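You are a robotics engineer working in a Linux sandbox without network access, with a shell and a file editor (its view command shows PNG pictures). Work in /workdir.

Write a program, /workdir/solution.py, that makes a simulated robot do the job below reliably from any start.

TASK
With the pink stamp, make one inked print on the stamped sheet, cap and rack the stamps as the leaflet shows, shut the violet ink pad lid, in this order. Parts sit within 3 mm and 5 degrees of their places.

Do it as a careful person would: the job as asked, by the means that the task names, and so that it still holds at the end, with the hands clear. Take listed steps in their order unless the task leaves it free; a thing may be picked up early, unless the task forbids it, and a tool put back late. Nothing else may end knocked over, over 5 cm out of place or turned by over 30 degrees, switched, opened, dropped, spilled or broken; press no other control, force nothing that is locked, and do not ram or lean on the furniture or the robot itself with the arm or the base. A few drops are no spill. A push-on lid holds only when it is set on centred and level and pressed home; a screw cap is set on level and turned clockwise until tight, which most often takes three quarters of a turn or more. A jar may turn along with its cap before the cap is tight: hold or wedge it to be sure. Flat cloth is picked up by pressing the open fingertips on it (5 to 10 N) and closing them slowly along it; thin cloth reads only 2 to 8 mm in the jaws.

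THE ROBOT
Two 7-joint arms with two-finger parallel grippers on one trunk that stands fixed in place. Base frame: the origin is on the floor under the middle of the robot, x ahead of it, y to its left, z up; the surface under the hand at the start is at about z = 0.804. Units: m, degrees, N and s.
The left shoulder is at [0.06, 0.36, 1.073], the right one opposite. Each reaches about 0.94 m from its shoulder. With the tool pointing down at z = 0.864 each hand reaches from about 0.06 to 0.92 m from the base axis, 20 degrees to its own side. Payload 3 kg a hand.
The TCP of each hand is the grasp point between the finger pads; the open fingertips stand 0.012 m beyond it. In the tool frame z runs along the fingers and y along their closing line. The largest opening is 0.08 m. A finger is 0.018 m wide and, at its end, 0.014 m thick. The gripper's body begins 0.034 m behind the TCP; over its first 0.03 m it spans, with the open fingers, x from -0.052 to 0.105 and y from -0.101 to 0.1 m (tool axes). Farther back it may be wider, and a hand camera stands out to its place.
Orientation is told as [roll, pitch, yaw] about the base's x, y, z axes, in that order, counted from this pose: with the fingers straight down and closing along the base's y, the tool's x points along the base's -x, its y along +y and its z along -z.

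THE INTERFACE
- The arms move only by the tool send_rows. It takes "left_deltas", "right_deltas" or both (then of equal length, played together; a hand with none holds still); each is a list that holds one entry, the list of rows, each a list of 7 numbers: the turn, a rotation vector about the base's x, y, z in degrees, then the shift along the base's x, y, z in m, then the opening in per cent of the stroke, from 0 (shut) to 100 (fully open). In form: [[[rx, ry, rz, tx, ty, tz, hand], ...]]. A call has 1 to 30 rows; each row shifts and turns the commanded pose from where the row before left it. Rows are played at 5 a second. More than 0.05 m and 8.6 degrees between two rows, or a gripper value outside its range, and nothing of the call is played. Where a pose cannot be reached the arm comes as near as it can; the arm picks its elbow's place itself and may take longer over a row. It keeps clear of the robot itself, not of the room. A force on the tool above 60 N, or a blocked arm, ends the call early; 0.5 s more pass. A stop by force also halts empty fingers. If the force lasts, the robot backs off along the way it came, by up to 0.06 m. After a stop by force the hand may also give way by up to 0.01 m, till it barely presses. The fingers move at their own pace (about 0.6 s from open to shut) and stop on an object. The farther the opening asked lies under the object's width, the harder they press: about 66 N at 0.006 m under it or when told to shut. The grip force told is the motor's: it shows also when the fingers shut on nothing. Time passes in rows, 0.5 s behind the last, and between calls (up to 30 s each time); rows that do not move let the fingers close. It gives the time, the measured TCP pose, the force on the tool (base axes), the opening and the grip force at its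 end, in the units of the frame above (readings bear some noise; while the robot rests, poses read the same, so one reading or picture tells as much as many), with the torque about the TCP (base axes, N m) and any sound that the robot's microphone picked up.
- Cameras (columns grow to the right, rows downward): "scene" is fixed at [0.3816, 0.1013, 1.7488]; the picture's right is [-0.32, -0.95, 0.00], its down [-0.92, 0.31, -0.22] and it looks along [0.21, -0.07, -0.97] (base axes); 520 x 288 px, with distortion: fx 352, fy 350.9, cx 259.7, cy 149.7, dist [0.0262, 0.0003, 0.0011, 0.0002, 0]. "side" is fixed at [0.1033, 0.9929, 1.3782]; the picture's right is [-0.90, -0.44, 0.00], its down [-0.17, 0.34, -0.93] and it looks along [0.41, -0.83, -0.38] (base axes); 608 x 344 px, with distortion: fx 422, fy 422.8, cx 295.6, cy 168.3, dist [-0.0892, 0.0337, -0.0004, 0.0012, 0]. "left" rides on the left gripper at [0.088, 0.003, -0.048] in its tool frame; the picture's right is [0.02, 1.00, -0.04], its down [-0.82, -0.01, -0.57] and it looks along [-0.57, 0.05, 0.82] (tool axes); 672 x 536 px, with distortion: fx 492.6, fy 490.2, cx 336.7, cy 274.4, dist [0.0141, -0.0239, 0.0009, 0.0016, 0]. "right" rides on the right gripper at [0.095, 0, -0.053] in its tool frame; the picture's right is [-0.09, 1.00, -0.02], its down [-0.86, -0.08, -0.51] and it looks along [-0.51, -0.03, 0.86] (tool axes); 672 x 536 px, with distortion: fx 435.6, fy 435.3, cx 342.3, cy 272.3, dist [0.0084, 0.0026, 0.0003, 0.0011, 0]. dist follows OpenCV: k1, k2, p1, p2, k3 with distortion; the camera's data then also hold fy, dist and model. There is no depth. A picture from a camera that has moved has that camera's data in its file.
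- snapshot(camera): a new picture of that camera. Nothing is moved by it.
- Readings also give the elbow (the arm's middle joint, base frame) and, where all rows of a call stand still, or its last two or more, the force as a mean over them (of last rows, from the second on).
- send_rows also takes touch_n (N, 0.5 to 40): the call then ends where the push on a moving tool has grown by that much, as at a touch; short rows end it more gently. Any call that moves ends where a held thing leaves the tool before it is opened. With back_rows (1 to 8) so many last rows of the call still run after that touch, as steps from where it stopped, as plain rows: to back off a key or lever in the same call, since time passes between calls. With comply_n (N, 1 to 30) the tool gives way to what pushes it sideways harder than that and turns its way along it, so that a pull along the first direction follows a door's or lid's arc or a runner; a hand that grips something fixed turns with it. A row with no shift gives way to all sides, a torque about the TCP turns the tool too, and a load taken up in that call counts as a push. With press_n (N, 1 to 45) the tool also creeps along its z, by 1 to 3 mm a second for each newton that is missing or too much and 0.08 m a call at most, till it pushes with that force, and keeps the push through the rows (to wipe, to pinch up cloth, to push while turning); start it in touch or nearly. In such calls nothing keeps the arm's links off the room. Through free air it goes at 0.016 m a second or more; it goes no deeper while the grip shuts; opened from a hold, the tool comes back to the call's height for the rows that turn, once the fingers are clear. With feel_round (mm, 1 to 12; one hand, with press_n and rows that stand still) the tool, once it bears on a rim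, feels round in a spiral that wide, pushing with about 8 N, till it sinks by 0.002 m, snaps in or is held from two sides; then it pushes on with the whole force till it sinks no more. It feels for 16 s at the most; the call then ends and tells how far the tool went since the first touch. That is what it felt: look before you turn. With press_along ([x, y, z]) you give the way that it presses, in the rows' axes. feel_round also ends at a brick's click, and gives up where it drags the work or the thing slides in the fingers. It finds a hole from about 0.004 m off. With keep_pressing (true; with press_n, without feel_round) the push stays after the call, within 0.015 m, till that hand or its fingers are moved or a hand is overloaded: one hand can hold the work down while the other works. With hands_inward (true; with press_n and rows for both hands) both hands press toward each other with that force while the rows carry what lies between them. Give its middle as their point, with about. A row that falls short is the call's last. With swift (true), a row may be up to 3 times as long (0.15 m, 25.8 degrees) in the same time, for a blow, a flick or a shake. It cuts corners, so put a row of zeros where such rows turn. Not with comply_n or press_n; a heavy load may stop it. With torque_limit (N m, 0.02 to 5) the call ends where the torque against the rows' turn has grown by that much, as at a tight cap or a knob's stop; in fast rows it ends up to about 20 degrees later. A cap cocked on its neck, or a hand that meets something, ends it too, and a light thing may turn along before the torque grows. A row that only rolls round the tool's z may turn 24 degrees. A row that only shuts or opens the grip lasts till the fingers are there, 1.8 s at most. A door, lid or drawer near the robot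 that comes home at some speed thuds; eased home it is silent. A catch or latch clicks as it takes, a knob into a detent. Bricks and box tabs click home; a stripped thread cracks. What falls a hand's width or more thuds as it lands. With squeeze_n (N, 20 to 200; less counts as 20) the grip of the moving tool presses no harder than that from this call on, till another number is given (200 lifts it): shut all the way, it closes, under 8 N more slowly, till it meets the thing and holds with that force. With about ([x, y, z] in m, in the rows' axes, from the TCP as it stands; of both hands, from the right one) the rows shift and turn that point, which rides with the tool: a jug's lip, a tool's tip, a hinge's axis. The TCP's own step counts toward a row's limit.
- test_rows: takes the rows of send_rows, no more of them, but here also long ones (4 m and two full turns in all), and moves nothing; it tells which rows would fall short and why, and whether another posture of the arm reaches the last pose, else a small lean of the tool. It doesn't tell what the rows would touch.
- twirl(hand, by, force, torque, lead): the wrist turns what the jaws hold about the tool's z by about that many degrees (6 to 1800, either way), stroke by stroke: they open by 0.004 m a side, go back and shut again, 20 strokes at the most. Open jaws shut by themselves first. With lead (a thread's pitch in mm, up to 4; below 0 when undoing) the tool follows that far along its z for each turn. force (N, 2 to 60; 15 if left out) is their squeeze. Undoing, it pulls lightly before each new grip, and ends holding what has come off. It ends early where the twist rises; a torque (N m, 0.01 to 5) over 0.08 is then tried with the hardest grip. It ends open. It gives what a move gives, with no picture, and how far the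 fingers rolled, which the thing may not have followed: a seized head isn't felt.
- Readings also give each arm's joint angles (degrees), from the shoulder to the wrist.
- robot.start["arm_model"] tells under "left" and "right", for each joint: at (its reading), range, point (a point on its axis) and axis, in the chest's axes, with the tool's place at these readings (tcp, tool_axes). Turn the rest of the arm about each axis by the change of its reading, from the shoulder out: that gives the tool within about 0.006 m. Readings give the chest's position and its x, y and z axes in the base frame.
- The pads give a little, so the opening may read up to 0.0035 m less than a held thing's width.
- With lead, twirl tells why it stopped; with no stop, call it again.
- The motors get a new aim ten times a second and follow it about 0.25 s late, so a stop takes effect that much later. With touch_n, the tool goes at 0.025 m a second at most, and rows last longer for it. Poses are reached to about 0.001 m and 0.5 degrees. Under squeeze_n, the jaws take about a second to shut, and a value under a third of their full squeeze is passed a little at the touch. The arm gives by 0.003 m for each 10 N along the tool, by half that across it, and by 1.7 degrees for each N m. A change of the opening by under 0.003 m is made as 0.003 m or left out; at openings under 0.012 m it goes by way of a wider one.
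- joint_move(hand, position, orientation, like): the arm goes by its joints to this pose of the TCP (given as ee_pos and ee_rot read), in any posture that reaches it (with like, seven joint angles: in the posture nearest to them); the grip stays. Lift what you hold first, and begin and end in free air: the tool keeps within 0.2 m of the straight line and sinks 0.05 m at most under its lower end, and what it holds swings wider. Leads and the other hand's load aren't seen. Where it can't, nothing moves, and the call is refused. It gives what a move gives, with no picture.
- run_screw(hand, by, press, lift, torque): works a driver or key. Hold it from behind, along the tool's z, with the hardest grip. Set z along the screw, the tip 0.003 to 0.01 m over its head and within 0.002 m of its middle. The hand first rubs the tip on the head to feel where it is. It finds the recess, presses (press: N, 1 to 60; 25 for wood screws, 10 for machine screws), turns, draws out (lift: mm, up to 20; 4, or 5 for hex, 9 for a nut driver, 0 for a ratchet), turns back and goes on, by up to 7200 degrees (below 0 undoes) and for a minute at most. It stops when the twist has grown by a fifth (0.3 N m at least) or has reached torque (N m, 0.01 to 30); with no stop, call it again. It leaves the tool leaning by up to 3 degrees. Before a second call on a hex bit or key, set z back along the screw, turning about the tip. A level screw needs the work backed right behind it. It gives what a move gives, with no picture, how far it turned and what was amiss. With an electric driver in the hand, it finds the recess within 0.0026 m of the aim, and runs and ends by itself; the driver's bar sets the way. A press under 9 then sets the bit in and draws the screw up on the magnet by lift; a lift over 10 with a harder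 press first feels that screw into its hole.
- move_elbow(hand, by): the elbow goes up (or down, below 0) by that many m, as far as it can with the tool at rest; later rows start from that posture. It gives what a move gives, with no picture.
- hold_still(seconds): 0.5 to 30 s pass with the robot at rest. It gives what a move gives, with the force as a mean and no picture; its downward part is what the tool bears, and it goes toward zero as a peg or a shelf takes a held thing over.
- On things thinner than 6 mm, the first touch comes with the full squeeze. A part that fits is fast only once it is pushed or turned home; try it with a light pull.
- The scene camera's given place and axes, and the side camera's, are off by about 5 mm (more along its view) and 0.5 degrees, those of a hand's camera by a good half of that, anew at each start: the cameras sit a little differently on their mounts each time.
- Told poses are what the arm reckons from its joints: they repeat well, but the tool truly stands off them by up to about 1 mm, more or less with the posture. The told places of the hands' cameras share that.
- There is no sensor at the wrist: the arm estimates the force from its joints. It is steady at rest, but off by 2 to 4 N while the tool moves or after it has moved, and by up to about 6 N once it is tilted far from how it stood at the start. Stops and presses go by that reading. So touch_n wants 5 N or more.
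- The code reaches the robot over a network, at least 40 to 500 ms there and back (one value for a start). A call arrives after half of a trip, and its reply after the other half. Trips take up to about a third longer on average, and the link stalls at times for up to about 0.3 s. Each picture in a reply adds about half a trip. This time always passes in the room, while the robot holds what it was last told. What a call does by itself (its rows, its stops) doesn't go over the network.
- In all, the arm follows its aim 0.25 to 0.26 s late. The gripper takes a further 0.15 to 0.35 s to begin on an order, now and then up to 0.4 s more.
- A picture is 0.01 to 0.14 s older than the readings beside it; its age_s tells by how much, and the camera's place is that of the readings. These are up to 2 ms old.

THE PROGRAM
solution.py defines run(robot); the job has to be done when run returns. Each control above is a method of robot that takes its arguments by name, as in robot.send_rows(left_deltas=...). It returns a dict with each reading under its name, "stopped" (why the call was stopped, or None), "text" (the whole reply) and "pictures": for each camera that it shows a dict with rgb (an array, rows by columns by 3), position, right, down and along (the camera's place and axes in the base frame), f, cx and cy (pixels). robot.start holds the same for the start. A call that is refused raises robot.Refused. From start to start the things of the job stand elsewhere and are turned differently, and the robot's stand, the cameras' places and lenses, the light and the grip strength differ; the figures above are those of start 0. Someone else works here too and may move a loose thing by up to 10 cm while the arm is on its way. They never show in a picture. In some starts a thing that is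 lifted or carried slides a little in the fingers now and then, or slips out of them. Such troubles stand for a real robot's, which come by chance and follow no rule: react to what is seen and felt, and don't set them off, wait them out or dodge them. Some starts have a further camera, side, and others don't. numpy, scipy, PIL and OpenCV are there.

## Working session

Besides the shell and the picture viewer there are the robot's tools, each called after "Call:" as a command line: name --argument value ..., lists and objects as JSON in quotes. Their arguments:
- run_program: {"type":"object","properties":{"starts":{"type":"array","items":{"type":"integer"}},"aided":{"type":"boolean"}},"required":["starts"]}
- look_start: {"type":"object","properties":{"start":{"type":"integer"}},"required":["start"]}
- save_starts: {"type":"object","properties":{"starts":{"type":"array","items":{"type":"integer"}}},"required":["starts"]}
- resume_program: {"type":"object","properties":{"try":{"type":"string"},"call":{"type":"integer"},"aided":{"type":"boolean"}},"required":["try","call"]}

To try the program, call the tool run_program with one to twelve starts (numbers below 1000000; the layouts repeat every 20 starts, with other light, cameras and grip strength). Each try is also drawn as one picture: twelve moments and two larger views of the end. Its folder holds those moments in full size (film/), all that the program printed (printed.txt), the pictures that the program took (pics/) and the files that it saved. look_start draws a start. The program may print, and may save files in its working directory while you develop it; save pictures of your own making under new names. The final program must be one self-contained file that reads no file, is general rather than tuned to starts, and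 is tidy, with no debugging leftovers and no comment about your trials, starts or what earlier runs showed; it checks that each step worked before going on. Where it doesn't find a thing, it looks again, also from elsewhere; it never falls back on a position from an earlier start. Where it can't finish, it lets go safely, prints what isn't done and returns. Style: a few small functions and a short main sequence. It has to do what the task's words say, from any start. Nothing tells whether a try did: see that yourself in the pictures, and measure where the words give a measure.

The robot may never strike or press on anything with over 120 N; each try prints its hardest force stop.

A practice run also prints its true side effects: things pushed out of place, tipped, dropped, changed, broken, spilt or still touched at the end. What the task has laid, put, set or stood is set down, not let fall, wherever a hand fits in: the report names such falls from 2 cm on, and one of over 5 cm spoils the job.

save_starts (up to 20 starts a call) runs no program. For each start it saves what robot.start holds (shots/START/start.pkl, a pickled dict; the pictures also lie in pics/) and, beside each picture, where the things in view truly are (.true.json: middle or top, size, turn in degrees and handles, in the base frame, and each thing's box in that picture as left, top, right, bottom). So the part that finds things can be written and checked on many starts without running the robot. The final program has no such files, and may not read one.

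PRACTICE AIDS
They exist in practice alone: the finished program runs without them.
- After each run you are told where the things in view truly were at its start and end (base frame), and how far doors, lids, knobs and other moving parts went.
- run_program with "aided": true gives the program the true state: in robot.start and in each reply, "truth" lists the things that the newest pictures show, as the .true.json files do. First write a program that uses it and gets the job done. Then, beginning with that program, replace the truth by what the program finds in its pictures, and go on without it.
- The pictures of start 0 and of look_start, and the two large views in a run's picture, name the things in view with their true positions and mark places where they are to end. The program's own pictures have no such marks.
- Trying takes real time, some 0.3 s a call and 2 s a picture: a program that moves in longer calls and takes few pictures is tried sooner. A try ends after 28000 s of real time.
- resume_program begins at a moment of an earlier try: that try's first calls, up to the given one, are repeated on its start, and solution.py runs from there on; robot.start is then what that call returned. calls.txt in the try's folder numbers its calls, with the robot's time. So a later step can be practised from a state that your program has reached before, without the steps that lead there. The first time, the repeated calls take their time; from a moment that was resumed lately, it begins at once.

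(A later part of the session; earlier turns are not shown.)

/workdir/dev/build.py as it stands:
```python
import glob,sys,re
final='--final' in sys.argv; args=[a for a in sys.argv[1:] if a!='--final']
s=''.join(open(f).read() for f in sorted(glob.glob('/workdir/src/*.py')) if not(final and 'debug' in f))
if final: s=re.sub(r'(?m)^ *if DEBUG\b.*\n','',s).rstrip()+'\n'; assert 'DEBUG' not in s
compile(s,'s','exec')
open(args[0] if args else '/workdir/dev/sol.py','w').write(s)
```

Call:
run_program --starts '[217,220,221,222,223,224,225,226,227,228]'

```text
start 217: the program ran to its end; ended at 845 s after 424 calls; force stops 0; side effects: none; picture: runs/043_start217/film.png
truly, at the start (base frame, m): pink stamp middle [0.625, -0.048, 0.824], turned -80.0 degrees; stamped sheet middle [0.597, -0.336, 0.808], its own corners [[0.521, -0.213, 0.81], [0.476, -0.421, 0.808], [0.676, -0.462, 0.811], [0.717, -0.251, 0.808]], 100% lying open; wooden stamp stand middle [0.732, 0.002, 0.82], turned -103.0 degrees; teal stamp middle [0.647, 0.091, 0.824], turned 74.0 degrees; cream stamp middle [0.665, 0.03, 0.824], turned 88.0 degrees; pink stamp cap middle [0.594, 0.064, 0.813], turned -100.0 degrees; teal stamp cap middle [0.561, -0.005, 0.813], turned -96.0 degrees; cream stamp cap middle [0.618, 0.141, 0.813], turned -97.0 degrees; violet ink pad lid middle [0.627, -0.172, 0.82], turned to 167.9 degrees (shut 0.0, open 178.0); violet ink pad middle [0.569, -0.16, 0.813], turned -102.0 degrees; blank white sheet middle [0.696, 0.33, 0.808], its own corners [[0.636, 0.443, 0.811], [0.61, 0.235, 0.811], [0.757, 0.217, 0.808], [0.783, 0.425, 0.808]], 100% lying open; stamp stand leaflet middle [0.89, -0.134, 0.939], turned -103.0 degrees
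truly, at the end (base frame, m): pink stamp middle [0.754, 0.046, 0.842], turned -87.0 degrees; stamped sheet middle [0.597, -0.336, 0.808], its own corners [[0.521, -0.213, 0.81], [0.476, -0.421, 0.808], [0.676, -0.462, 0.811], [0.717, -0.251, 0.808]], 100% lying open; wooden stamp stand middle [0.732, 0.002, 0.82], turned -103.0 degrees; teal stamp middle [0.743, 0.0, 0.842], turned 55.0 degrees; cream stamp middle [0.733, -0.047, 0.842], turned 115.0 degrees; pink stamp cap middle [0.754, 0.046, 0.828], turned 4.0 degrees; teal stamp cap middle [0.743, 0.0, 0.828], turned -172.0 degrees; cream stamp cap middle [0.733, -0.047, 0.828], turned 8.0 degrees; violet ink pad lid middle [0.573, -0.16, 0.82], turned to -0.0 degrees (shut 0.0, open 178.0); blank white sheet middle [0.696, 0.33, 0.808], its own corners [[0.636, 0.443, 0.811], [0.61, 0.235, 0.811], [0.757, 0.217, 0.808], [0.783, 0.425, 0.808]], 100% lying open; violet ink pad middle [0.573, -0.161, 0.813], turned -103.0 degrees; red ink pad lid middle [0.834, 0.32, 0.82], turned to -0.0 degrees (shut 0.0, open 178.0); red ink pad middle [0.835, 0.32, 0.813], turned -55.0 degrees; sponge middle [0.98, 0.306, 0.824]
truly, parts that move: violet ink pad lid turns from 0 (shut) to 178 (open) degrees: 167.9 at the start, -0 to 172.9 on the way, -0 at the end; red ink pad lid turns from 0 (shut) to 178 (open) degrees: -0 at the start, -0 to -0 on the way, -0 at the end
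PRINT 0.146

start 220: the program ran to its end; ended at 636 s after 397 calls; force stops 0; side effects: none; picture: runs/043_start220/film.png
truly, at the start (base frame, m): pink stamp middle [0.615, 0.032, 0.82], turned -66.0 degrees; stamped sheet middle [0.626, -0.27, 0.805], its own corners [[0.533, -0.16, 0.807], [0.519, -0.372, 0.805], [0.724, -0.383, 0.808], [0.732, -0.168, 0.805]], 100% lying open; wooden stamp stand middle [0.699, 0.096, 0.816], turned -105.0 degrees; teal stamp middle [0.644, 0.137, 0.82], turned 71.0 degrees; cream stamp middle [0.629, 0.085, 0.82], turned 82.0 degrees; pink stamp cap middle [0.558, 0.133, 0.81], turned -86.0 degrees; teal stamp cap middle [0.554, 0.045, 0.81], turned -99.0 degrees; cream stamp cap middle [0.594, 0.2, 0.81], turned -103.0 degrees; violet ink pad lid middle [0.639, -0.13, 0.814], turned to 173.4 degrees (shut 0.0, open 178.0); violet ink pad middle [0.588, -0.099, 0.809], turned -123.0 degrees; blank white sheet middle [0.625, 0.403, 0.805], its own corners [[0.548, 0.506, 0.807], [0.554, 0.296, 0.808], [0.702, 0.3, 0.805], [0.696, 0.51, 0.805]], 100% lying open; stamp stand leaflet middle [0.871, 0.047, 0.931], turned -88.0 degrees; red ink pad lid middle [0.763, 0.39, 0.816], turned to -0.0 degrees (shut 0.0, open 178.0); red ink pad middle [0.763, 0.389, 0.809], turned -86.0 degrees
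truly, at the end (base frame, m): pink stamp middle [0.723, 0.14, 0.838], turned -63.0 degrees; stamped sheet middle [0.626, -0.27, 0.805], its own corners [[0.533, -0.16, 0.807], [0.519, -0.372, 0.805], [0.724, -0.383, 0.808], [0.732, -0.168, 0.805]], 100% lying open; wooden stamp stand middle [0.699, 0.096, 0.816], turned -105.0 degrees; teal stamp middle [0.71, 0.093, 0.838], turned 69.0 degrees; cream stamp middle [0.698, 0.046, 0.838], turned 116.0 degrees; pink stamp cap middle [0.723, 0.14, 0.825], turned 3.0 degrees; teal stamp cap middle [0.71, 0.093, 0.825], turned -163.0 degrees; cream stamp cap middle [0.698, 0.046, 0.825], turned 28.0 degrees; violet ink pad lid middle [0.589, -0.101, 0.816], turned to -0.0 degrees (shut 0.0, open 178.0); blank white sheet middle [0.625, 0.403, 0.805], its own corners [[0.548, 0.506, 0.807], [0.554, 0.296, 0.808], [0.702, 0.3, 0.805], [0.696, 0.51, 0.805]], 100% lying open; violet ink pad middle [0.589, -0.102, 0.809], turned -122.0 degrees; red ink pad lid middle [0.763, 0.39, 0.816], turned to -0.0 degrees (shut 0.0, open 178.0); red ink pad middle [0.763, 0.389, 0.809], turned -86.0 degrees; yellow slip middle [0.605, 0.634, 0.805], its own corners [[0.56, 0.712, 0.807], [0.546, 0.565, 0.805], [0.651, 0.555, 0.808], [0.665, 0.703, 0.805]], 100% lying open
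truly, parts that move: violet ink pad lid turns from 0 (shut) to 178 (open) degrees: 173.4 at the start, -0 to 176.5 on the way, -0 at the end; red ink pad lid turns from 0 (shut) to 178 (open) degrees: -0 at the start, -0 to -0 on the way, -0 at the end
PRINT 0.154

start 221: the program ran to its end; ended at 716 s after 451 calls; force stops 0; side effects: none; picture: runs/043_start221/film.png
truly, at the start (base frame, m): pink stamp middle [0.619, 0.081, 0.821], turned -62.0 degrees; stamped sheet middle [0.638, -0.232, 0.805], its own corners [[0.543, -0.123, 0.807], [0.532, -0.336, 0.805], [0.737, -0.343, 0.809], [0.742, -0.128, 0.805]], 100% lying open; wooden stamp stand middle [0.733, 0.095, 0.817], turned -94.0 degrees; teal stamp middle [0.638, 0.196, 0.821], turned 80.0 degrees; cream stamp middle [0.631, 0.137, 0.821], turned 91.0 degrees; pink stamp cap middle [0.555, 0.179, 0.81], turned -82.0 degrees; teal stamp cap middle [0.562, 0.092, 0.81], turned -90.0 degrees; cream stamp cap middle [0.579, 0.246, 0.81], turned -94.0 degrees; violet ink pad lid middle [0.68, -0.066, 0.821], turned to 160.8 degrees (shut 0.0, open 178.0); violet ink pad middle [0.628, -0.04, 0.81], turned -117.0 degrees; blank white sheet middle [0.625, 0.441, 0.805], its own corners [[0.546, 0.543, 0.808], [0.556, 0.333, 0.809], [0.703, 0.34, 0.805], [0.694, 0.55, 0.805]], 100% lying open; stamp stand leaflet middle [0.886, 0.094, 0.937], turned -93.0 degrees; red ink pad lid middle [0.775, 0.446, 0.817], turned to -0.0 degrees (shut 0.0, open 178.0); red ink pad middle [0.776, 0.445, 0.81], turned -83.0 degrees
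truly, at the end (base frame, m): pink stamp middle [0.749, 0.142, 0.839], turned -63.0 degrees; stamped sheet middle [0.638, -0.232, 0.805], its own corners [[0.543, -0.124, 0.808], [0.532, -0.336, 0.805], [0.737, -0.343, 0.809], [0.742, -0.128, 0.805]], 100% lying open; wooden stamp stand middle [0.733, 0.095, 0.817], turned -94.0 degrees; teal stamp middle [0.746, 0.093, 0.839], turned 77.0 degrees; cream stamp middle [0.742, 0.045, 0.839], turned 87.0 degrees; pink stamp cap middle [0.749, 0.142, 0.825], turned -3.0 degrees; teal stamp cap middle [0.746, 0.093, 0.825], turned -169.0 degrees; cream stamp cap middle [0.742, 0.045, 0.825], turned 14.0 degrees; violet ink pad lid middle [0.631, -0.042, 0.817], turned to -0.0 degrees (shut 0.0, open 178.0); blank white sheet middle [0.625, 0.441, 0.805], its own corners [[0.546, 0.543, 0.808], [0.556, 0.333, 0.809], [0.703, 0.34, 0.805], [0.694, 0.55, 0.805]], 100% lying open; red ink pad lid middle [0.775, 0.446, 0.817], turned to -0.0 degrees (shut 0.0, open 178.0); red ink pad middle [0.776, 0.445, 0.81], turned -83.0 degrees; yellow slip middle [0.601, 0.672, 0.805], its own corners [[0.555, 0.749, 0.808], [0.544, 0.602, 0.805], [0.648, 0.594, 0.809], [0.659, 0.741, 0.805]], 100% lying open; violet ink pad middle [0.631, -0.044, 0.81], turned -118.0 degrees; sponge middle [0.915, 0.421, 0.821]; stamp stand leaflet middle [0.886, 0.094, 0.937], turned -93.0 degrees
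truly, parts that move: violet ink pad lid turns from 0 (shut) to 178 (open) degrees: 160.8 at the start, -0 to 167.9 on the way, -0 at the end; red ink pad lid turns from 0 (shut) to 178 (open) degrees: -0 at the start, -0 to -0 on the way, -0 at the end
make_print: the pink stamp is no longer under the hand
PRINT 0.136

start 222: the program ran to its end; ended at 782 s after 405 calls; force stops 0; side effects: none; picture: runs/043_start222/film.png
truly, at the start (base frame, m): pink stamp middle [0.699, -0.044, 0.822], turned -55.0 degrees; stamped sheet middle [0.795, -0.317, 0.806], its own corners [[0.675, -0.237, 0.808], [0.721, -0.445, 0.806], [0.92, -0.398, 0.809], [0.869, -0.19, 0.806]], 100% lying open; wooden stamp stand middle [0.762, 0.035, 0.818], turned -73.0 degrees; teal stamp middle [0.676, 0.09, 0.822], turned 100.0 degrees; cream stamp middle [0.683, 0.013, 0.822], turned 103.0 degrees; pink stamp cap middle [0.624, 0.044, 0.811], turned -75.0 degrees; teal stamp cap middle [0.64, -0.034, 0.811], turned -70.0 degrees; cream stamp cap middle [0.608, 0.108, 0.811], turned -82.0 degrees; violet ink pad lid middle [0.749, -0.096, 0.821], turned to 162.7 degrees (shut 0.0, open 178.0); blank white sheet middle [0.605, 0.329, 0.806], its own corners [[0.503, 0.406, 0.809], [0.567, 0.207, 0.809], [0.708, 0.252, 0.806], [0.643, 0.452, 0.806]], 100% lying open; violet ink pad middle [0.718, -0.146, 0.811], turned -32.0 degrees; red ink pad lid middle [0.754, 0.375, 0.818], turned to -0.0 degrees (shut 0.0, open 178.0); red ink pad middle [0.755, 0.374, 0.811], turned -31.0 degrees; sponge middle [0.88, 0.334, 0.822]; yellow slip middle [0.522, 0.545, 0.806], its own corners [[0.456, 0.607, 0.809], [0.484, 0.462, 0.806], [0.587, 0.482, 0.809],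 [0.559, 0.628, 0.806]], 100% lying open; stamp stand leaflet middle [0.976, -0.051, 0.938], turned -72.0 degrees
truly, at the end (base frame, m): pink stamp middle [0.76, 0.084, 0.84], turned -35.0 degrees; stamped sheet middle [0.795, -0.317, 0.806], its own corners [[0.675, -0.237, 0.808], [0.721, -0.445, 0.806], [0.92, -0.398, 0.809], [0.869, -0.19, 0.806]], 100% lying open; wooden stamp stand middle [0.762, 0.035, 0.818], turned -73.0 degrees; teal stamp middle [0.774, 0.038, 0.84], turned 97.0 degrees; cream stamp middle [0.788, -0.007, 0.84], turned 100.0 degrees; pink stamp cap middle [0.76, 0.084, 0.826], turned -13.0 degrees; teal stamp cap middle [0.774, 0.038, 0.826], turned 162.0 degrees; cream stamp cap middle [0.788, -0.007, 0.826], turned -8.0 degrees; violet ink pad lid middle [0.721, -0.149, 0.818], turned to -0.0 degrees (shut 0.0, open 178.0); blank white sheet middle [0.605, 0.329, 0.806], its own corners [[0.503, 0.406, 0.809], [0.567, 0.207, 0.809], [0.708, 0.252, 0.806], [0.643, 0.452, 0.806]], 100% lying open; yellow slip middle [0.522, 0.545, 0.806], its own corners [[0.456, 0.607, 0.809], [0.484, 0.462, 0.806], [0.587, 0.482, 0.809], [0.559, 0.628, 0.806]], 100% lying open; violet ink pad middle [0.722, -0.149, 0.811], turned -32.0 degrees; red ink pad lid middle [0.754, 0.375, 0.818], turned to -0.0 degrees (shut 0.0, open 178.0); red ink pad middle [0.755, 0.374, 0.811], turned -31.0 degrees; desk lamp middle [0.725, 0.62, 1.034], turned -75.0 degrees; sponge middle [0.88, 0.334, 0.822]
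truly, parts that move: violet ink pad lid turns from 0 (shut) to 178 (open) degrees: 162.7 at the start, -0 to 166.7 on the way, -0 at the end; red ink pad lid turns from 0 (shut) to 178 (open) degrees: -0 at the start, -0 to -0 on the way, -0 at the end
PRINT 0.15

start 223: the program ran to its end; ended at 686 s after 358 calls; force stops 0; side effects: none; picture: runs/043_start223/film.png
truly, at the start (base frame, m): pink stamp middle [0.611, -0.125, 0.809], turned -73.0 degrees; stamped sheet middle [0.617, -0.414, 0.793], its own corners [[0.528, -0.301, 0.795], [0.507, -0.513, 0.793], [0.711, -0.53, 0.796], [0.727, -0.316, 0.793]], 100% lying open; wooden stamp stand middle [0.7, -0.069, 0.805], turned -112.0 degrees; teal stamp middle [0.63, 0.003, 0.809], turned 79.0 degrees; cream stamp middle [0.627, -0.051, 0.809], turned 90.0 degrees; pink stamp cap middle [0.566, -0.018, 0.798], turned -93.0 degrees; teal stamp cap middle [0.553, -0.1, 0.798], turned -91.0 degrees; cream stamp cap middle [0.577, 0.06, 0.798], turned -95.0 degrees; violet ink pad lid middle [0.634, -0.229, 0.808], turned to 160.8 degrees (shut 0.0, open 178.0); blank white sheet middle [0.637, 0.259, 0.793], its own corners [[0.563, 0.364, 0.796], [0.563, 0.154, 0.796], [0.711, 0.154, 0.793], [0.711, 0.364, 0.793]], 100% lying open; red ink pad lid middle [0.778, 0.258, 0.805], turned to -0.0 degrees (shut 0.0, open 178.0); violet ink pad middle [0.581, -0.203, 0.798], turned -118.0 degrees; red ink pad middle [0.779, 0.257, 0.798], turned -39.0 degrees; stamp stand leaflet middle [0.882, -0.056, 0.923], turned -89.0 degrees
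truly, at the end (base frame, m): pink stamp middle [0.729, -0.029, 0.827], turned -63.0 degrees; stamped sheet middle [0.617, -0.414, 0.793], its own corners [[0.528, -0.301, 0.795], [0.507, -0.513, 0.793], [0.711, -0.53, 0.796], [0.727, -0.316, 0.793]], 100% lying open; wooden stamp stand middle [0.7, -0.069, 0.805], turned -112.0 degrees; teal stamp middle [0.711, -0.074, 0.827], turned 81.0 degrees; cream stamp middle [0.693, -0.119, 0.827], turned 107.0 degrees; pink stamp cap middle [0.729, -0.029, 0.813], turned 6.0 degrees; teal stamp cap middle [0.711, -0.074, 0.813], turned -2.0 degrees; cream stamp cap middle [0.693, -0.119, 0.813], turned -4.0 degrees; violet ink pad lid middle [0.587, -0.202, 0.805], turned to -0.0 degrees (shut 0.0, open 178.0); violet ink pad middle [0.586, -0.203, 0.798], turned -118.0 degrees; blank white sheet middle [0.637, 0.259, 0.793], its own corners [[0.563, 0.364, 0.796], [0.563, 0.154, 0.796], [0.711, 0.154, 0.793], [0.711, 0.364, 0.793]], 100% lying open; yellow slip middle [0.625, 0.49, 0.793], its own corners [[0.582, 0.57, 0.796], [0.563, 0.423, 0.793], [0.667, 0.41, 0.796], [0.686, 0.557, 0.793]], 100% lying open; red ink pad lid middle [0.778, 0.258, 0.805], turned to -0.0 degrees (shut 0.0, open 178.0); red ink pad middle [0.779, 0.257, 0.798], turned -39.0 degrees; desk lamp middle [0.841, 0.498, 1.021], turned -93.0 degrees; desk lamp switch middle [0.91, 0.447, 0.815], slid to -0.0 (shut 0.0, open 0.002)
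truly, parts that move: violet ink pad lid turns from 0 (shut) to 178 (open) degrees: 160.8 at the start, -0 to 165.6 on the way, -0 at the end; red ink pad lid turns from 0 (shut) to 178 (open) degrees: -0 at the start, -0 to -0 on the way, -0 at the end; desk lamp switch slides from 0 (shut) to 2 (open) mm: -0 at the start, -0 to -0 on the way, -0 at the end
PRINT 0.164

start 224: the program ran to its end; ended at 645 s after 411 calls; force stops 0; side effects: none; picture: runs/043_start224/film.png
truly, at the start (base frame, m): pink stamp middle [0.639, 0.034, 0.816], turned -49.0 degrees; stamped sheet middle [0.73, -0.239, 0.8], its own corners [[0.611, -0.157, 0.802], [0.653, -0.365, 0.8], [0.853, -0.322, 0.803], [0.806, -0.113, 0.8]], 100% lying open; wooden stamp stand middle [0.733, 0.102, 0.812], turned -75.0 degrees; teal stamp middle [0.627, 0.168, 0.816], turned 93.0 degrees; cream stamp middle [0.647, 0.117, 0.816], turned 114.0 degrees; pink stamp cap middle [0.554, 0.114, 0.805], turned -69.0 degrees; teal stamp cap middle [0.577, 0.049, 0.805], turned -77.0 degrees; cream stamp cap middle [0.556, 0.197, 0.805], turned -71.0 degrees; violet ink pad lid middle [0.696, -0.052, 0.816], turned to 159.6 degrees (shut 0.0, open 178.0); blank white sheet middle [0.553, 0.411, 0.8], its own corners [[0.452, 0.49, 0.802], [0.513, 0.289, 0.803], [0.654, 0.332, 0.8], [0.594, 0.533, 0.8]], 100% lying open; violet ink pad middle [0.638, -0.057, 0.805], turned -86.0 degrees; red ink pad lid middle [0.691, 0.433, 0.812], turned to -0.0 degrees (shut 0.0, open 178.0); red ink pad middle [0.69, 0.432, 0.805], turned -126.0 degrees; stamp stand leaflet middle [0.892, 0.129, 0.93], turned -78.0 degrees; yellow slip middle [0.475, 0.629, 0.8], its own corners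 [[0.411, 0.693, 0.803], [0.435, 0.547, 0.8], [0.539, 0.565, 0.803], [0.514, 0.71, 0.8]], 100% lying open
truly, at the end (base frame, m): pink stamp middle [0.733, 0.151, 0.834], turned -58.0 degrees; stamped sheet middle [0.73, -0.239, 0.8], its own corners [[0.611, -0.157, 0.802], [0.653, -0.365, 0.8], [0.853, -0.322, 0.803], [0.806, -0.113, 0.8]], 100% lying open; wooden stamp stand middle [0.733, 0.102, 0.812], turned -75.0 degrees; teal stamp middle [0.745, 0.104, 0.834], turned 95.0 degrees; cream stamp middle [0.757, 0.058, 0.834], turned 114.0 degrees; pink stamp cap middle [0.733, 0.151, 0.82], turned -24.0 degrees; teal stamp cap middle [0.745, 0.104, 0.82], turned -180.0 degrees; cream stamp cap middle [0.757, 0.058, 0.82], turned -177.0 degrees; violet ink pad lid middle [0.642, -0.058, 0.812], turned to -0.0 degrees (shut 0.0, open 178.0); blank white sheet middle [0.553, 0.411, 0.8], its own corners [[0.452, 0.49, 0.802], [0.513, 0.289, 0.803], [0.654, 0.332, 0.8], [0.594, 0.533, 0.8]], 100% lying open; red ink pad lid middle [0.691, 0.433, 0.812], turned to -0.0 degrees (shut 0.0, open 178.0); red ink pad middle [0.69, 0.432, 0.805], turned -126.0 degrees; yellow slip middle [0.475, 0.629, 0.8], its own corners [[0.411, 0.693, 0.803], [0.435, 0.547, 0.8], [0.539, 0.565, 0.803], [0.514, 0.71, 0.8]], 100% lying open; violet ink pad middle [0.642, -0.059, 0.805], turned -86.0 degrees; sponge middle [0.88, 0.439, 0.816]; desk lamp middle [0.68, 0.699, 1.027], turned -76.0 degrees
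truly, parts that move: violet ink pad lid turns from 0 (shut) to 178 (open) degrees: 159.6 at the start, -0 to 165.7 on the way, -0 at the end; red ink pad lid turns from 0 (shut) to 178 (open) degrees: -0 at the start, -0 to -0 on the way, -0 at the end; desk lamp switch slides from 0 (shut) to 2 (open) mm: -0 at the start, -0 to -0 on the way, -0 at the end
PRINT 0.179

start 225: the program ran to its end; ended at 720 s after 424 calls; force stops 0; side effects: none; picture: runs/043_start225/film.png
truly, at the start (base frame, m): pink stamp middle [0.674, 0.023, 0.816], turned -56.0 degrees; stamped sheet middle [0.766, -0.251, 0.801], its own corners [[0.646, -0.169, 0.803], [0.689, -0.378, 0.8], [0.889, -0.334, 0.804], [0.841, -0.124, 0.8]], 100% lying open; wooden stamp stand middle [0.74, 0.091, 0.812], turned -90.0 degrees; teal stamp middle [0.662, 0.15, 0.816], turned 96.0 degrees; cream stamp middle [0.664, 0.096, 0.816], turned 96.0 degrees; pink stamp cap middle [0.6, 0.113, 0.805], turned -76.0 degrees; teal stamp cap middle [0.619, 0.028, 0.805], turned -74.0 degrees; cream stamp cap middle [0.602, 0.2, 0.805], turned -89.0 degrees; violet ink pad lid middle [0.79, -0.134, 0.817], turned to 158.9 degrees (shut 0.0, open 178.0); blank white sheet middle [0.585, 0.398, 0.801], its own corners [[0.484, 0.477, 0.803], [0.545, 0.276, 0.804], [0.687, 0.319, 0.8], [0.625, 0.52, 0.8]], 100% lying open; red ink pad lid middle [0.71, 0.44, 0.812], turned to -0.0 degrees (shut 0.0, open 178.0); red ink pad middle [0.711, 0.44, 0.805], turned -52.0 degrees; violet ink pad middle [0.753, -0.087, 0.805], turned -143.0 degrees; yellow slip middle [0.505, 0.615, 0.801], its own corners [[0.441, 0.679, 0.803], [0.466, 0.533, 0.8], [0.57, 0.552, 0.804], [0.544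, 0.697, 0.8]], 100% lying open
truly, at the end (base frame, m): pink stamp middle [0.753, 0.139, 0.834], turned -80.0 degrees; stamped sheet middle [0.766, -0.251, 0.801], its own corners [[0.646, -0.169, 0.803], [0.689, -0.378, 0.8], [0.889, -0.334, 0.804], [0.841, -0.124, 0.8]], 100% lying open; wooden stamp stand middle [0.741, 0.091, 0.812], turned -90.0 degrees; teal stamp middle [0.754, 0.091, 0.834], turned 95.0 degrees; cream stamp middle [0.754, 0.043, 0.834], turned 95.0 degrees; pink stamp cap middle [0.753, 0.139, 0.82], turned -33.0 degrees; teal stamp cap middle [0.754, 0.091, 0.82], turned 171.0 degrees; cream stamp cap middle [0.754, 0.043, 0.82], turned -170.0 degrees; violet ink pad lid middle [0.758, -0.094, 0.812], turned to -0.0 degrees (shut 0.0, open 178.0); blank white sheet middle [0.585, 0.398, 0.801], its own corners [[0.484, 0.477, 0.803], [0.545, 0.276, 0.804], [0.687, 0.319, 0.8], [0.625, 0.52, 0.8]], 100% lying open; red ink pad lid middle [0.71, 0.44, 0.812], turned to -0.0 degrees (shut 0.0, open 178.0); red ink pad middle [0.711, 0.44, 0.805], turned -52.0 degrees; yellow slip middle [0.505, 0.615, 0.801], its own corners [[0.441, 0.679, 0.803], [0.466, 0.533, 0.8], [0.57, 0.552, 0.804], [0.544, 0.697, 0.8]], 100% lying open; violet ink pad middle [0.758, -0.095, 0.805], turned -144.0 degrees; sponge middle [0.902, 0.436, 0.817]
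truly, parts that move: violet ink pad lid turns from 0 (shut) to 178 (open) degrees: 158.9 at the start, -0 to 168.4 on the way, -0 at the end; red ink pad lid turns from 0 (shut) to 178 (open) degrees: -0 at the start, -0 to -0 on the way, -0 at the end; desk lamp switch slides from 0 (shut) to 2 (open) mm: -0 at the start, -0 to -0 on the way, -0 at the end
PRINT 0.152

start 226: the program ran to its end; ended at 906 s after 458 calls; force stops 0; side effects: none; picture: runs/043_start226/film.png
truly, at the start (base frame, m): pink stamp middle [0.645, -0.037, 0.812], turned -62.0 degrees; stamped sheet middle [0.71, -0.318, 0.796], its own corners [[0.599, -0.226, 0.798], [0.622, -0.437, 0.796], [0.825, -0.413, 0.799], [0.797, -0.2, 0.796]], 100% lying open; wooden stamp stand middle [0.75, 0.069, 0.808], turned -80.0 degrees; teal stamp middle [0.644, 0.087, 0.812], turned 86.0 degrees; cream stamp middle [0.662, 0.042, 0.812], turned 102.0 degrees; pink stamp cap middle [0.58, 0.06, 0.801], turned -82.0 degrees; teal stamp cap middle [0.579, -0.025, 0.801], turned -84.0 degrees; cream stamp cap middle [0.59, 0.139, 0.801], turned -83.0 degrees; violet ink pad lid middle [0.693, -0.103, 0.803], turned to 178.0 degrees (shut 0.0, open 178.0); blank white sheet middle [0.593, 0.345, 0.796], its own corners [[0.5, 0.433, 0.799], [0.541, 0.228, 0.799], [0.686, 0.257, 0.796], [0.645, 0.463, 0.796]], 100% lying open; red ink pad lid middle [0.742, 0.365, 0.808], turned to -0.0 degrees (shut 0.0, open 178.0); red ink pad middle [0.741, 0.364, 0.801], turned -130.0 degrees; violet ink pad middle [0.661, -0.153, 0.801], turned -33.0 degrees; yellow slip middle [0.534, 0.569, 0.796], its own corners [[0.476, 0.638, 0.799], [0.488, 0.491, 0.796], [0.592, 0.499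, 0.799], [0.581, 0.647, 0.796]], 100% lying open; desk lamp middle [0.745, 0.62, 1.024], turned -81.0 degrees; sponge middle [0.908, 0.367, 0.812]
truly, at the end (base frame, m): pink stamp middle [0.753, 0.118, 0.83], turned -32.0 degrees; stamped sheet middle [0.71, -0.318, 0.796], its own corners [[0.599, -0.226, 0.798], [0.622, -0.437, 0.796], [0.825, -0.413, 0.799], [0.797, -0.2, 0.796]], 100% lying open; wooden stamp stand middle [0.749, 0.069, 0.808], turned -80.0 degrees; teal stamp middle [0.762, 0.071, 0.83], turned 89.0 degrees; cream stamp middle [0.769, 0.024, 0.83], turned 97.0 degrees; pink stamp cap middle [0.753, 0.118, 0.816], turned -7.0 degrees; teal stamp cap middle [0.762, 0.071, 0.816], turned -179.0 degrees; cream stamp cap middle [0.769, 0.024, 0.816], turned -179.0 degrees; violet ink pad lid middle [0.665, -0.145, 0.808], turned to -0.0 degrees (shut 0.0, open 178.0); blank white sheet middle [0.593, 0.345, 0.796], its own corners [[0.5, 0.433, 0.799], [0.541, 0.228, 0.799], [0.686, 0.257, 0.796], [0.645, 0.463, 0.796]], 100% lying open; violet ink pad middle [0.666, -0.145, 0.801], turned -34.0 degrees; yellow slip middle [0.534, 0.569, 0.796], its own corners [[0.476, 0.638, 0.799], [0.488, 0.491, 0.796], [0.592, 0.499, 0.799], [0.581, 0.647, 0.796]], 100% lying open; red ink pad lid middle [0.742, 0.365, 0.808], turned to -0.0 degrees (shut 0.0, open 178.0); red ink pad middle [0.741, 0.364, 0.801], turned -130.0 degrees; desk lamp middle [0.745, 0.62, 1.024], turned -81.0 degrees
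truly, parts that move: violet ink pad lid turns from 0 (shut) to 178 (open) degrees: 178 at the start, -0 to 178 on the way, -0 at the end; red ink pad lid turns from 0 (shut) to 178 (open) degrees: -0 at the start, -0 to -0 on the way, -0 at the end; desk lamp switch slides from 0 (shut) to 2 (open) mm: -0 at the start, -0 to -0 on the way, -0 at the end
PRINT 0.165

start 227: the program ran to its end; ended at 666 s after 417 calls; force stops 0; side effects: none; picture: runs/043_start227/film.png
truly, at the start (base frame, m): pink stamp middle [0.651, -0.07, 0.813], turned -57.0 degrees; stamped sheet middle [0.689, -0.381, 0.798], its own corners [[0.585, -0.281, 0.8], [0.593, -0.494, 0.798], [0.797, -0.483, 0.801], [0.784, -0.269, 0.798]], 100% lying open; wooden stamp stand middle [0.754, -0.038, 0.809], turned -97.0 degrees; teal stamp middle [0.655, 0.049, 0.813], turned 75.0 degrees; cream stamp middle [0.675, -0.006, 0.813], turned 101.0 degrees; pink stamp cap middle [0.578, 0.021, 0.803], turned -77.0 degrees; teal stamp cap middle [0.571, -0.05, 0.803], turned -95.0 degrees; cream stamp cap middle [0.605, 0.093, 0.803], turned -84.0 degrees; violet ink pad lid middle [0.71, -0.213, 0.808], turned to 170.5 degrees (shut 0.0, open 178.0); violet ink pad middle [0.65, -0.217, 0.803], turned -87.0 degrees; blank white sheet middle [0.617, 0.288, 0.798], its own corners [[0.53, 0.383, 0.8], [0.558, 0.175, 0.801], [0.705, 0.194, 0.798], [0.677, 0.402, 0.798]], 100% lying open; red ink pad lid middle [0.765, 0.304, 0.809], turned to -0.0 degrees (shut 0.0, open 178.0); stamp stand leaflet middle [0.917, -0.11, 0.92], turned -89.0 degrees; red ink pad middle [0.765, 0.303, 0.803], turned -83.0 degrees
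truly, at the end (base frame, m): pink stamp middle [0.772, 0.008, 0.832], turned -58.0 degrees; stamped sheet middle [0.689, -0.381, 0.798], its own corners [[0.585, -0.281, 0.8], [0.593, -0.494, 0.798], [0.797, -0.483, 0.801], [0.784, -0.269, 0.798]], 100% lying open; wooden stamp stand middle [0.753, -0.038, 0.809], turned -98.0 degrees; teal stamp middle [0.765, -0.04, 0.832], turned 69.0 degrees; cream stamp middle [0.759, -0.087, 0.832], turned 125.0 degrees; pink stamp cap middle [0.772, 0.008, 0.818], turned -17.0 degrees; teal stamp cap middle [0.765, -0.04, 0.818], turned -3.0 degrees; cream stamp cap middle [0.759, -0.087, 0.818], turned -8.0 degrees; violet ink pad lid middle [0.654, -0.218, 0.809], turned to -0.0 degrees (shut 0.0, open 178.0); blank white sheet middle [0.617, 0.288, 0.798], its own corners [[0.53, 0.383, 0.8], [0.558, 0.175, 0.801], [0.705, 0.194, 0.798], [0.677, 0.402, 0.798]], 100% lying open; yellow slip middle [0.574, 0.516, 0.798], its own corners [[0.521, 0.589, 0.8], [0.522, 0.441, 0.798], [0.627, 0.442, 0.801], [0.626, 0.59, 0.798]], 100% lying open; violet ink pad middle [0.654, -0.219, 0.803], turned -88.0 degrees; red ink pad lid middle [0.765, 0.304, 0.809], turned to -0.0 degrees (shut 0.0, open 178.0); red ink pad middle [0.765, 0.303, 0.803], turned -83.0 degrees; desk lamp middle [0.788, 0.553, 1.025], turned -85.0 degrees; desk lamp switch middle [0.863, 0.512, 0.819], slid to -0.0 (shut 0.0, open 0.002)
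truly, parts that move: violet ink pad lid turns from 0 (shut) to 178 (open) degrees: 170.5 at the start, -0 to 175.8 on the way, -0 at the end; red ink pad lid turns from 0 (shut) to 178 (open) degrees: -0 at the start, -0 to -0 on the way, -0 at the end; desk lamp switch slides from 0 (shut) to 2 (open) mm: -0 at the start, -0 to -0 on the way, -0 at the end
PRINT 0.165

start 228: the program ran to its end; ended at 743 s after 467 calls; force stops 0; side effects: none; picture: runs/043_start228/film.png
truly, at the start (base frame, m): pink stamp middle [0.609, 0.017, 0.811], turned -56.0 degrees; stamped sheet middle [0.667, -0.268, 0.796], its own corners [[0.557, -0.175, 0.798], [0.579, -0.387, 0.795], [0.783, -0.362, 0.799], [0.755, -0.149, 0.795]], 100% lying open; wooden stamp stand middle [0.7, 0.101, 0.807], turned -81.0 degrees; teal stamp middle [0.594, 0.147, 0.811], turned 89.0 degrees; cream stamp middle [0.63, 0.094, 0.811], turned 107.0 degrees; pink stamp cap middle [0.535, 0.106, 0.8], turned -76.0 degrees; teal stamp cap middle [0.536, 0.032, 0.8], turned -81.0 degrees; cream stamp cap middle [0.549, 0.184, 0.8], turned -78.0 degrees; violet ink pad lid middle [0.683, -0.094, 0.804], turned to 173.7 degrees (shut 0.0, open 178.0); violet ink pad middle [0.625, -0.107, 0.8], turned -78.0 degrees; blank white sheet middle [0.551, 0.396, 0.796], its own corners [[0.458, 0.484, 0.798], [0.5, 0.278, 0.799], [0.645, 0.307, 0.795], [0.603, 0.513, 0.795]], 100% lying open; red ink pad lid middle [0.681, 0.424, 0.807], turned to -0.0 degrees (shut 0.0, open 178.0); red ink pad middle [0.682, 0.424, 0.8], turned -59.0 degrees; stamp stand leaflet middle [0.881, 0.066, 0.923], turned -77.0 degrees; sponge middle [0.856, 0.452, 0.812]
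truly, at the end (base frame, m): pink stamp middle [0.705, 0.15, 0.829], turned -54.0 degrees; stamped sheet middle [0.667, -0.268, 0.796], its own corners [[0.557, -0.175, 0.798], [0.579, -0.387, 0.795], [0.783, -0.362, 0.799], [0.755, -0.149, 0.795]], 100% lying open; wooden stamp stand middle [0.7, 0.101, 0.807], turned -81.0 degrees; teal stamp middle [0.712, 0.103, 0.829], turned 91.0 degrees; cream stamp middle [0.721, 0.055, 0.829], turned 108.0 degrees; pink stamp cap middle [0.705, 0.15, 0.815], turned -9.0 degrees; teal stamp cap middle [0.712, 0.103, 0.815], turned -177.0 degrees; cream stamp cap middle [0.721, 0.055, 0.815], turned 180.0 degrees; violet ink pad lid middle [0.628, -0.109, 0.807], turned to -0.0 degrees (shut 0.0, open 178.0); blank white sheet middle [0.551, 0.396, 0.796], its own corners [[0.458, 0.484, 0.798], [0.5, 0.278, 0.799], [0.645, 0.307, 0.795], [0.603, 0.513, 0.795]], 100% lying open; violet ink pad middle [0.629, -0.11, 0.8], turned -79.0 degrees; red ink pad lid middle [0.681, 0.424, 0.807], turned to -0.0 degrees (shut 0.0, open 178.0); red ink pad middle [0.682, 0.424, 0.8], turned -59.0 degrees; yellow slip middle [0.493, 0.619, 0.796], its own corners [[0.435, 0.689, 0.798], [0.446, 0.542, 0.795], [0.551, 0.55, 0.799], [0.54, 0.697, 0.795]], 100% lying open; sponge middle [0.856, 0.452, 0.812]
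truly, parts that move: violet ink pad lid turns from 0 (shut) to 178 (open) degrees: 173.7 at the start, -0 to 178 on the way, -0 at the end; red ink pad lid turns from 0 (shut) to 178 (open) degrees: -0 at the start, -0 to -0 on the way, -0 at the end; desk lamp switch slides from 0 (shut) to 2 (open) mm: -0 at the start, -0 to -0 on the way, -0 at the end
PRINT 0.148
```

```bash
cd /workdir && python dev/build.py --final solution.py && python dev/lint.py solution.py; wc -l solution.py; awk 'length>120' solution.py | head; grep -n -i "debug\|truth\|pickle\|open(" solution.py | head -20
```

```text
unused top ['run']
unused methods Trouble []
unused methods View []
unused methods Flat []
unused methods Turned []
unused methods Hand []
unused methods Desk []
unused attrs set()
__call__ unused ['view', 'pose'] undefined [] shadows set()
151 functions; longest [(17, 'rack_stamp'), (19, 'survey'), (20, 'close_on'), (22, 'calibrate'), (25, 'fit')]
1470 solution.py
```

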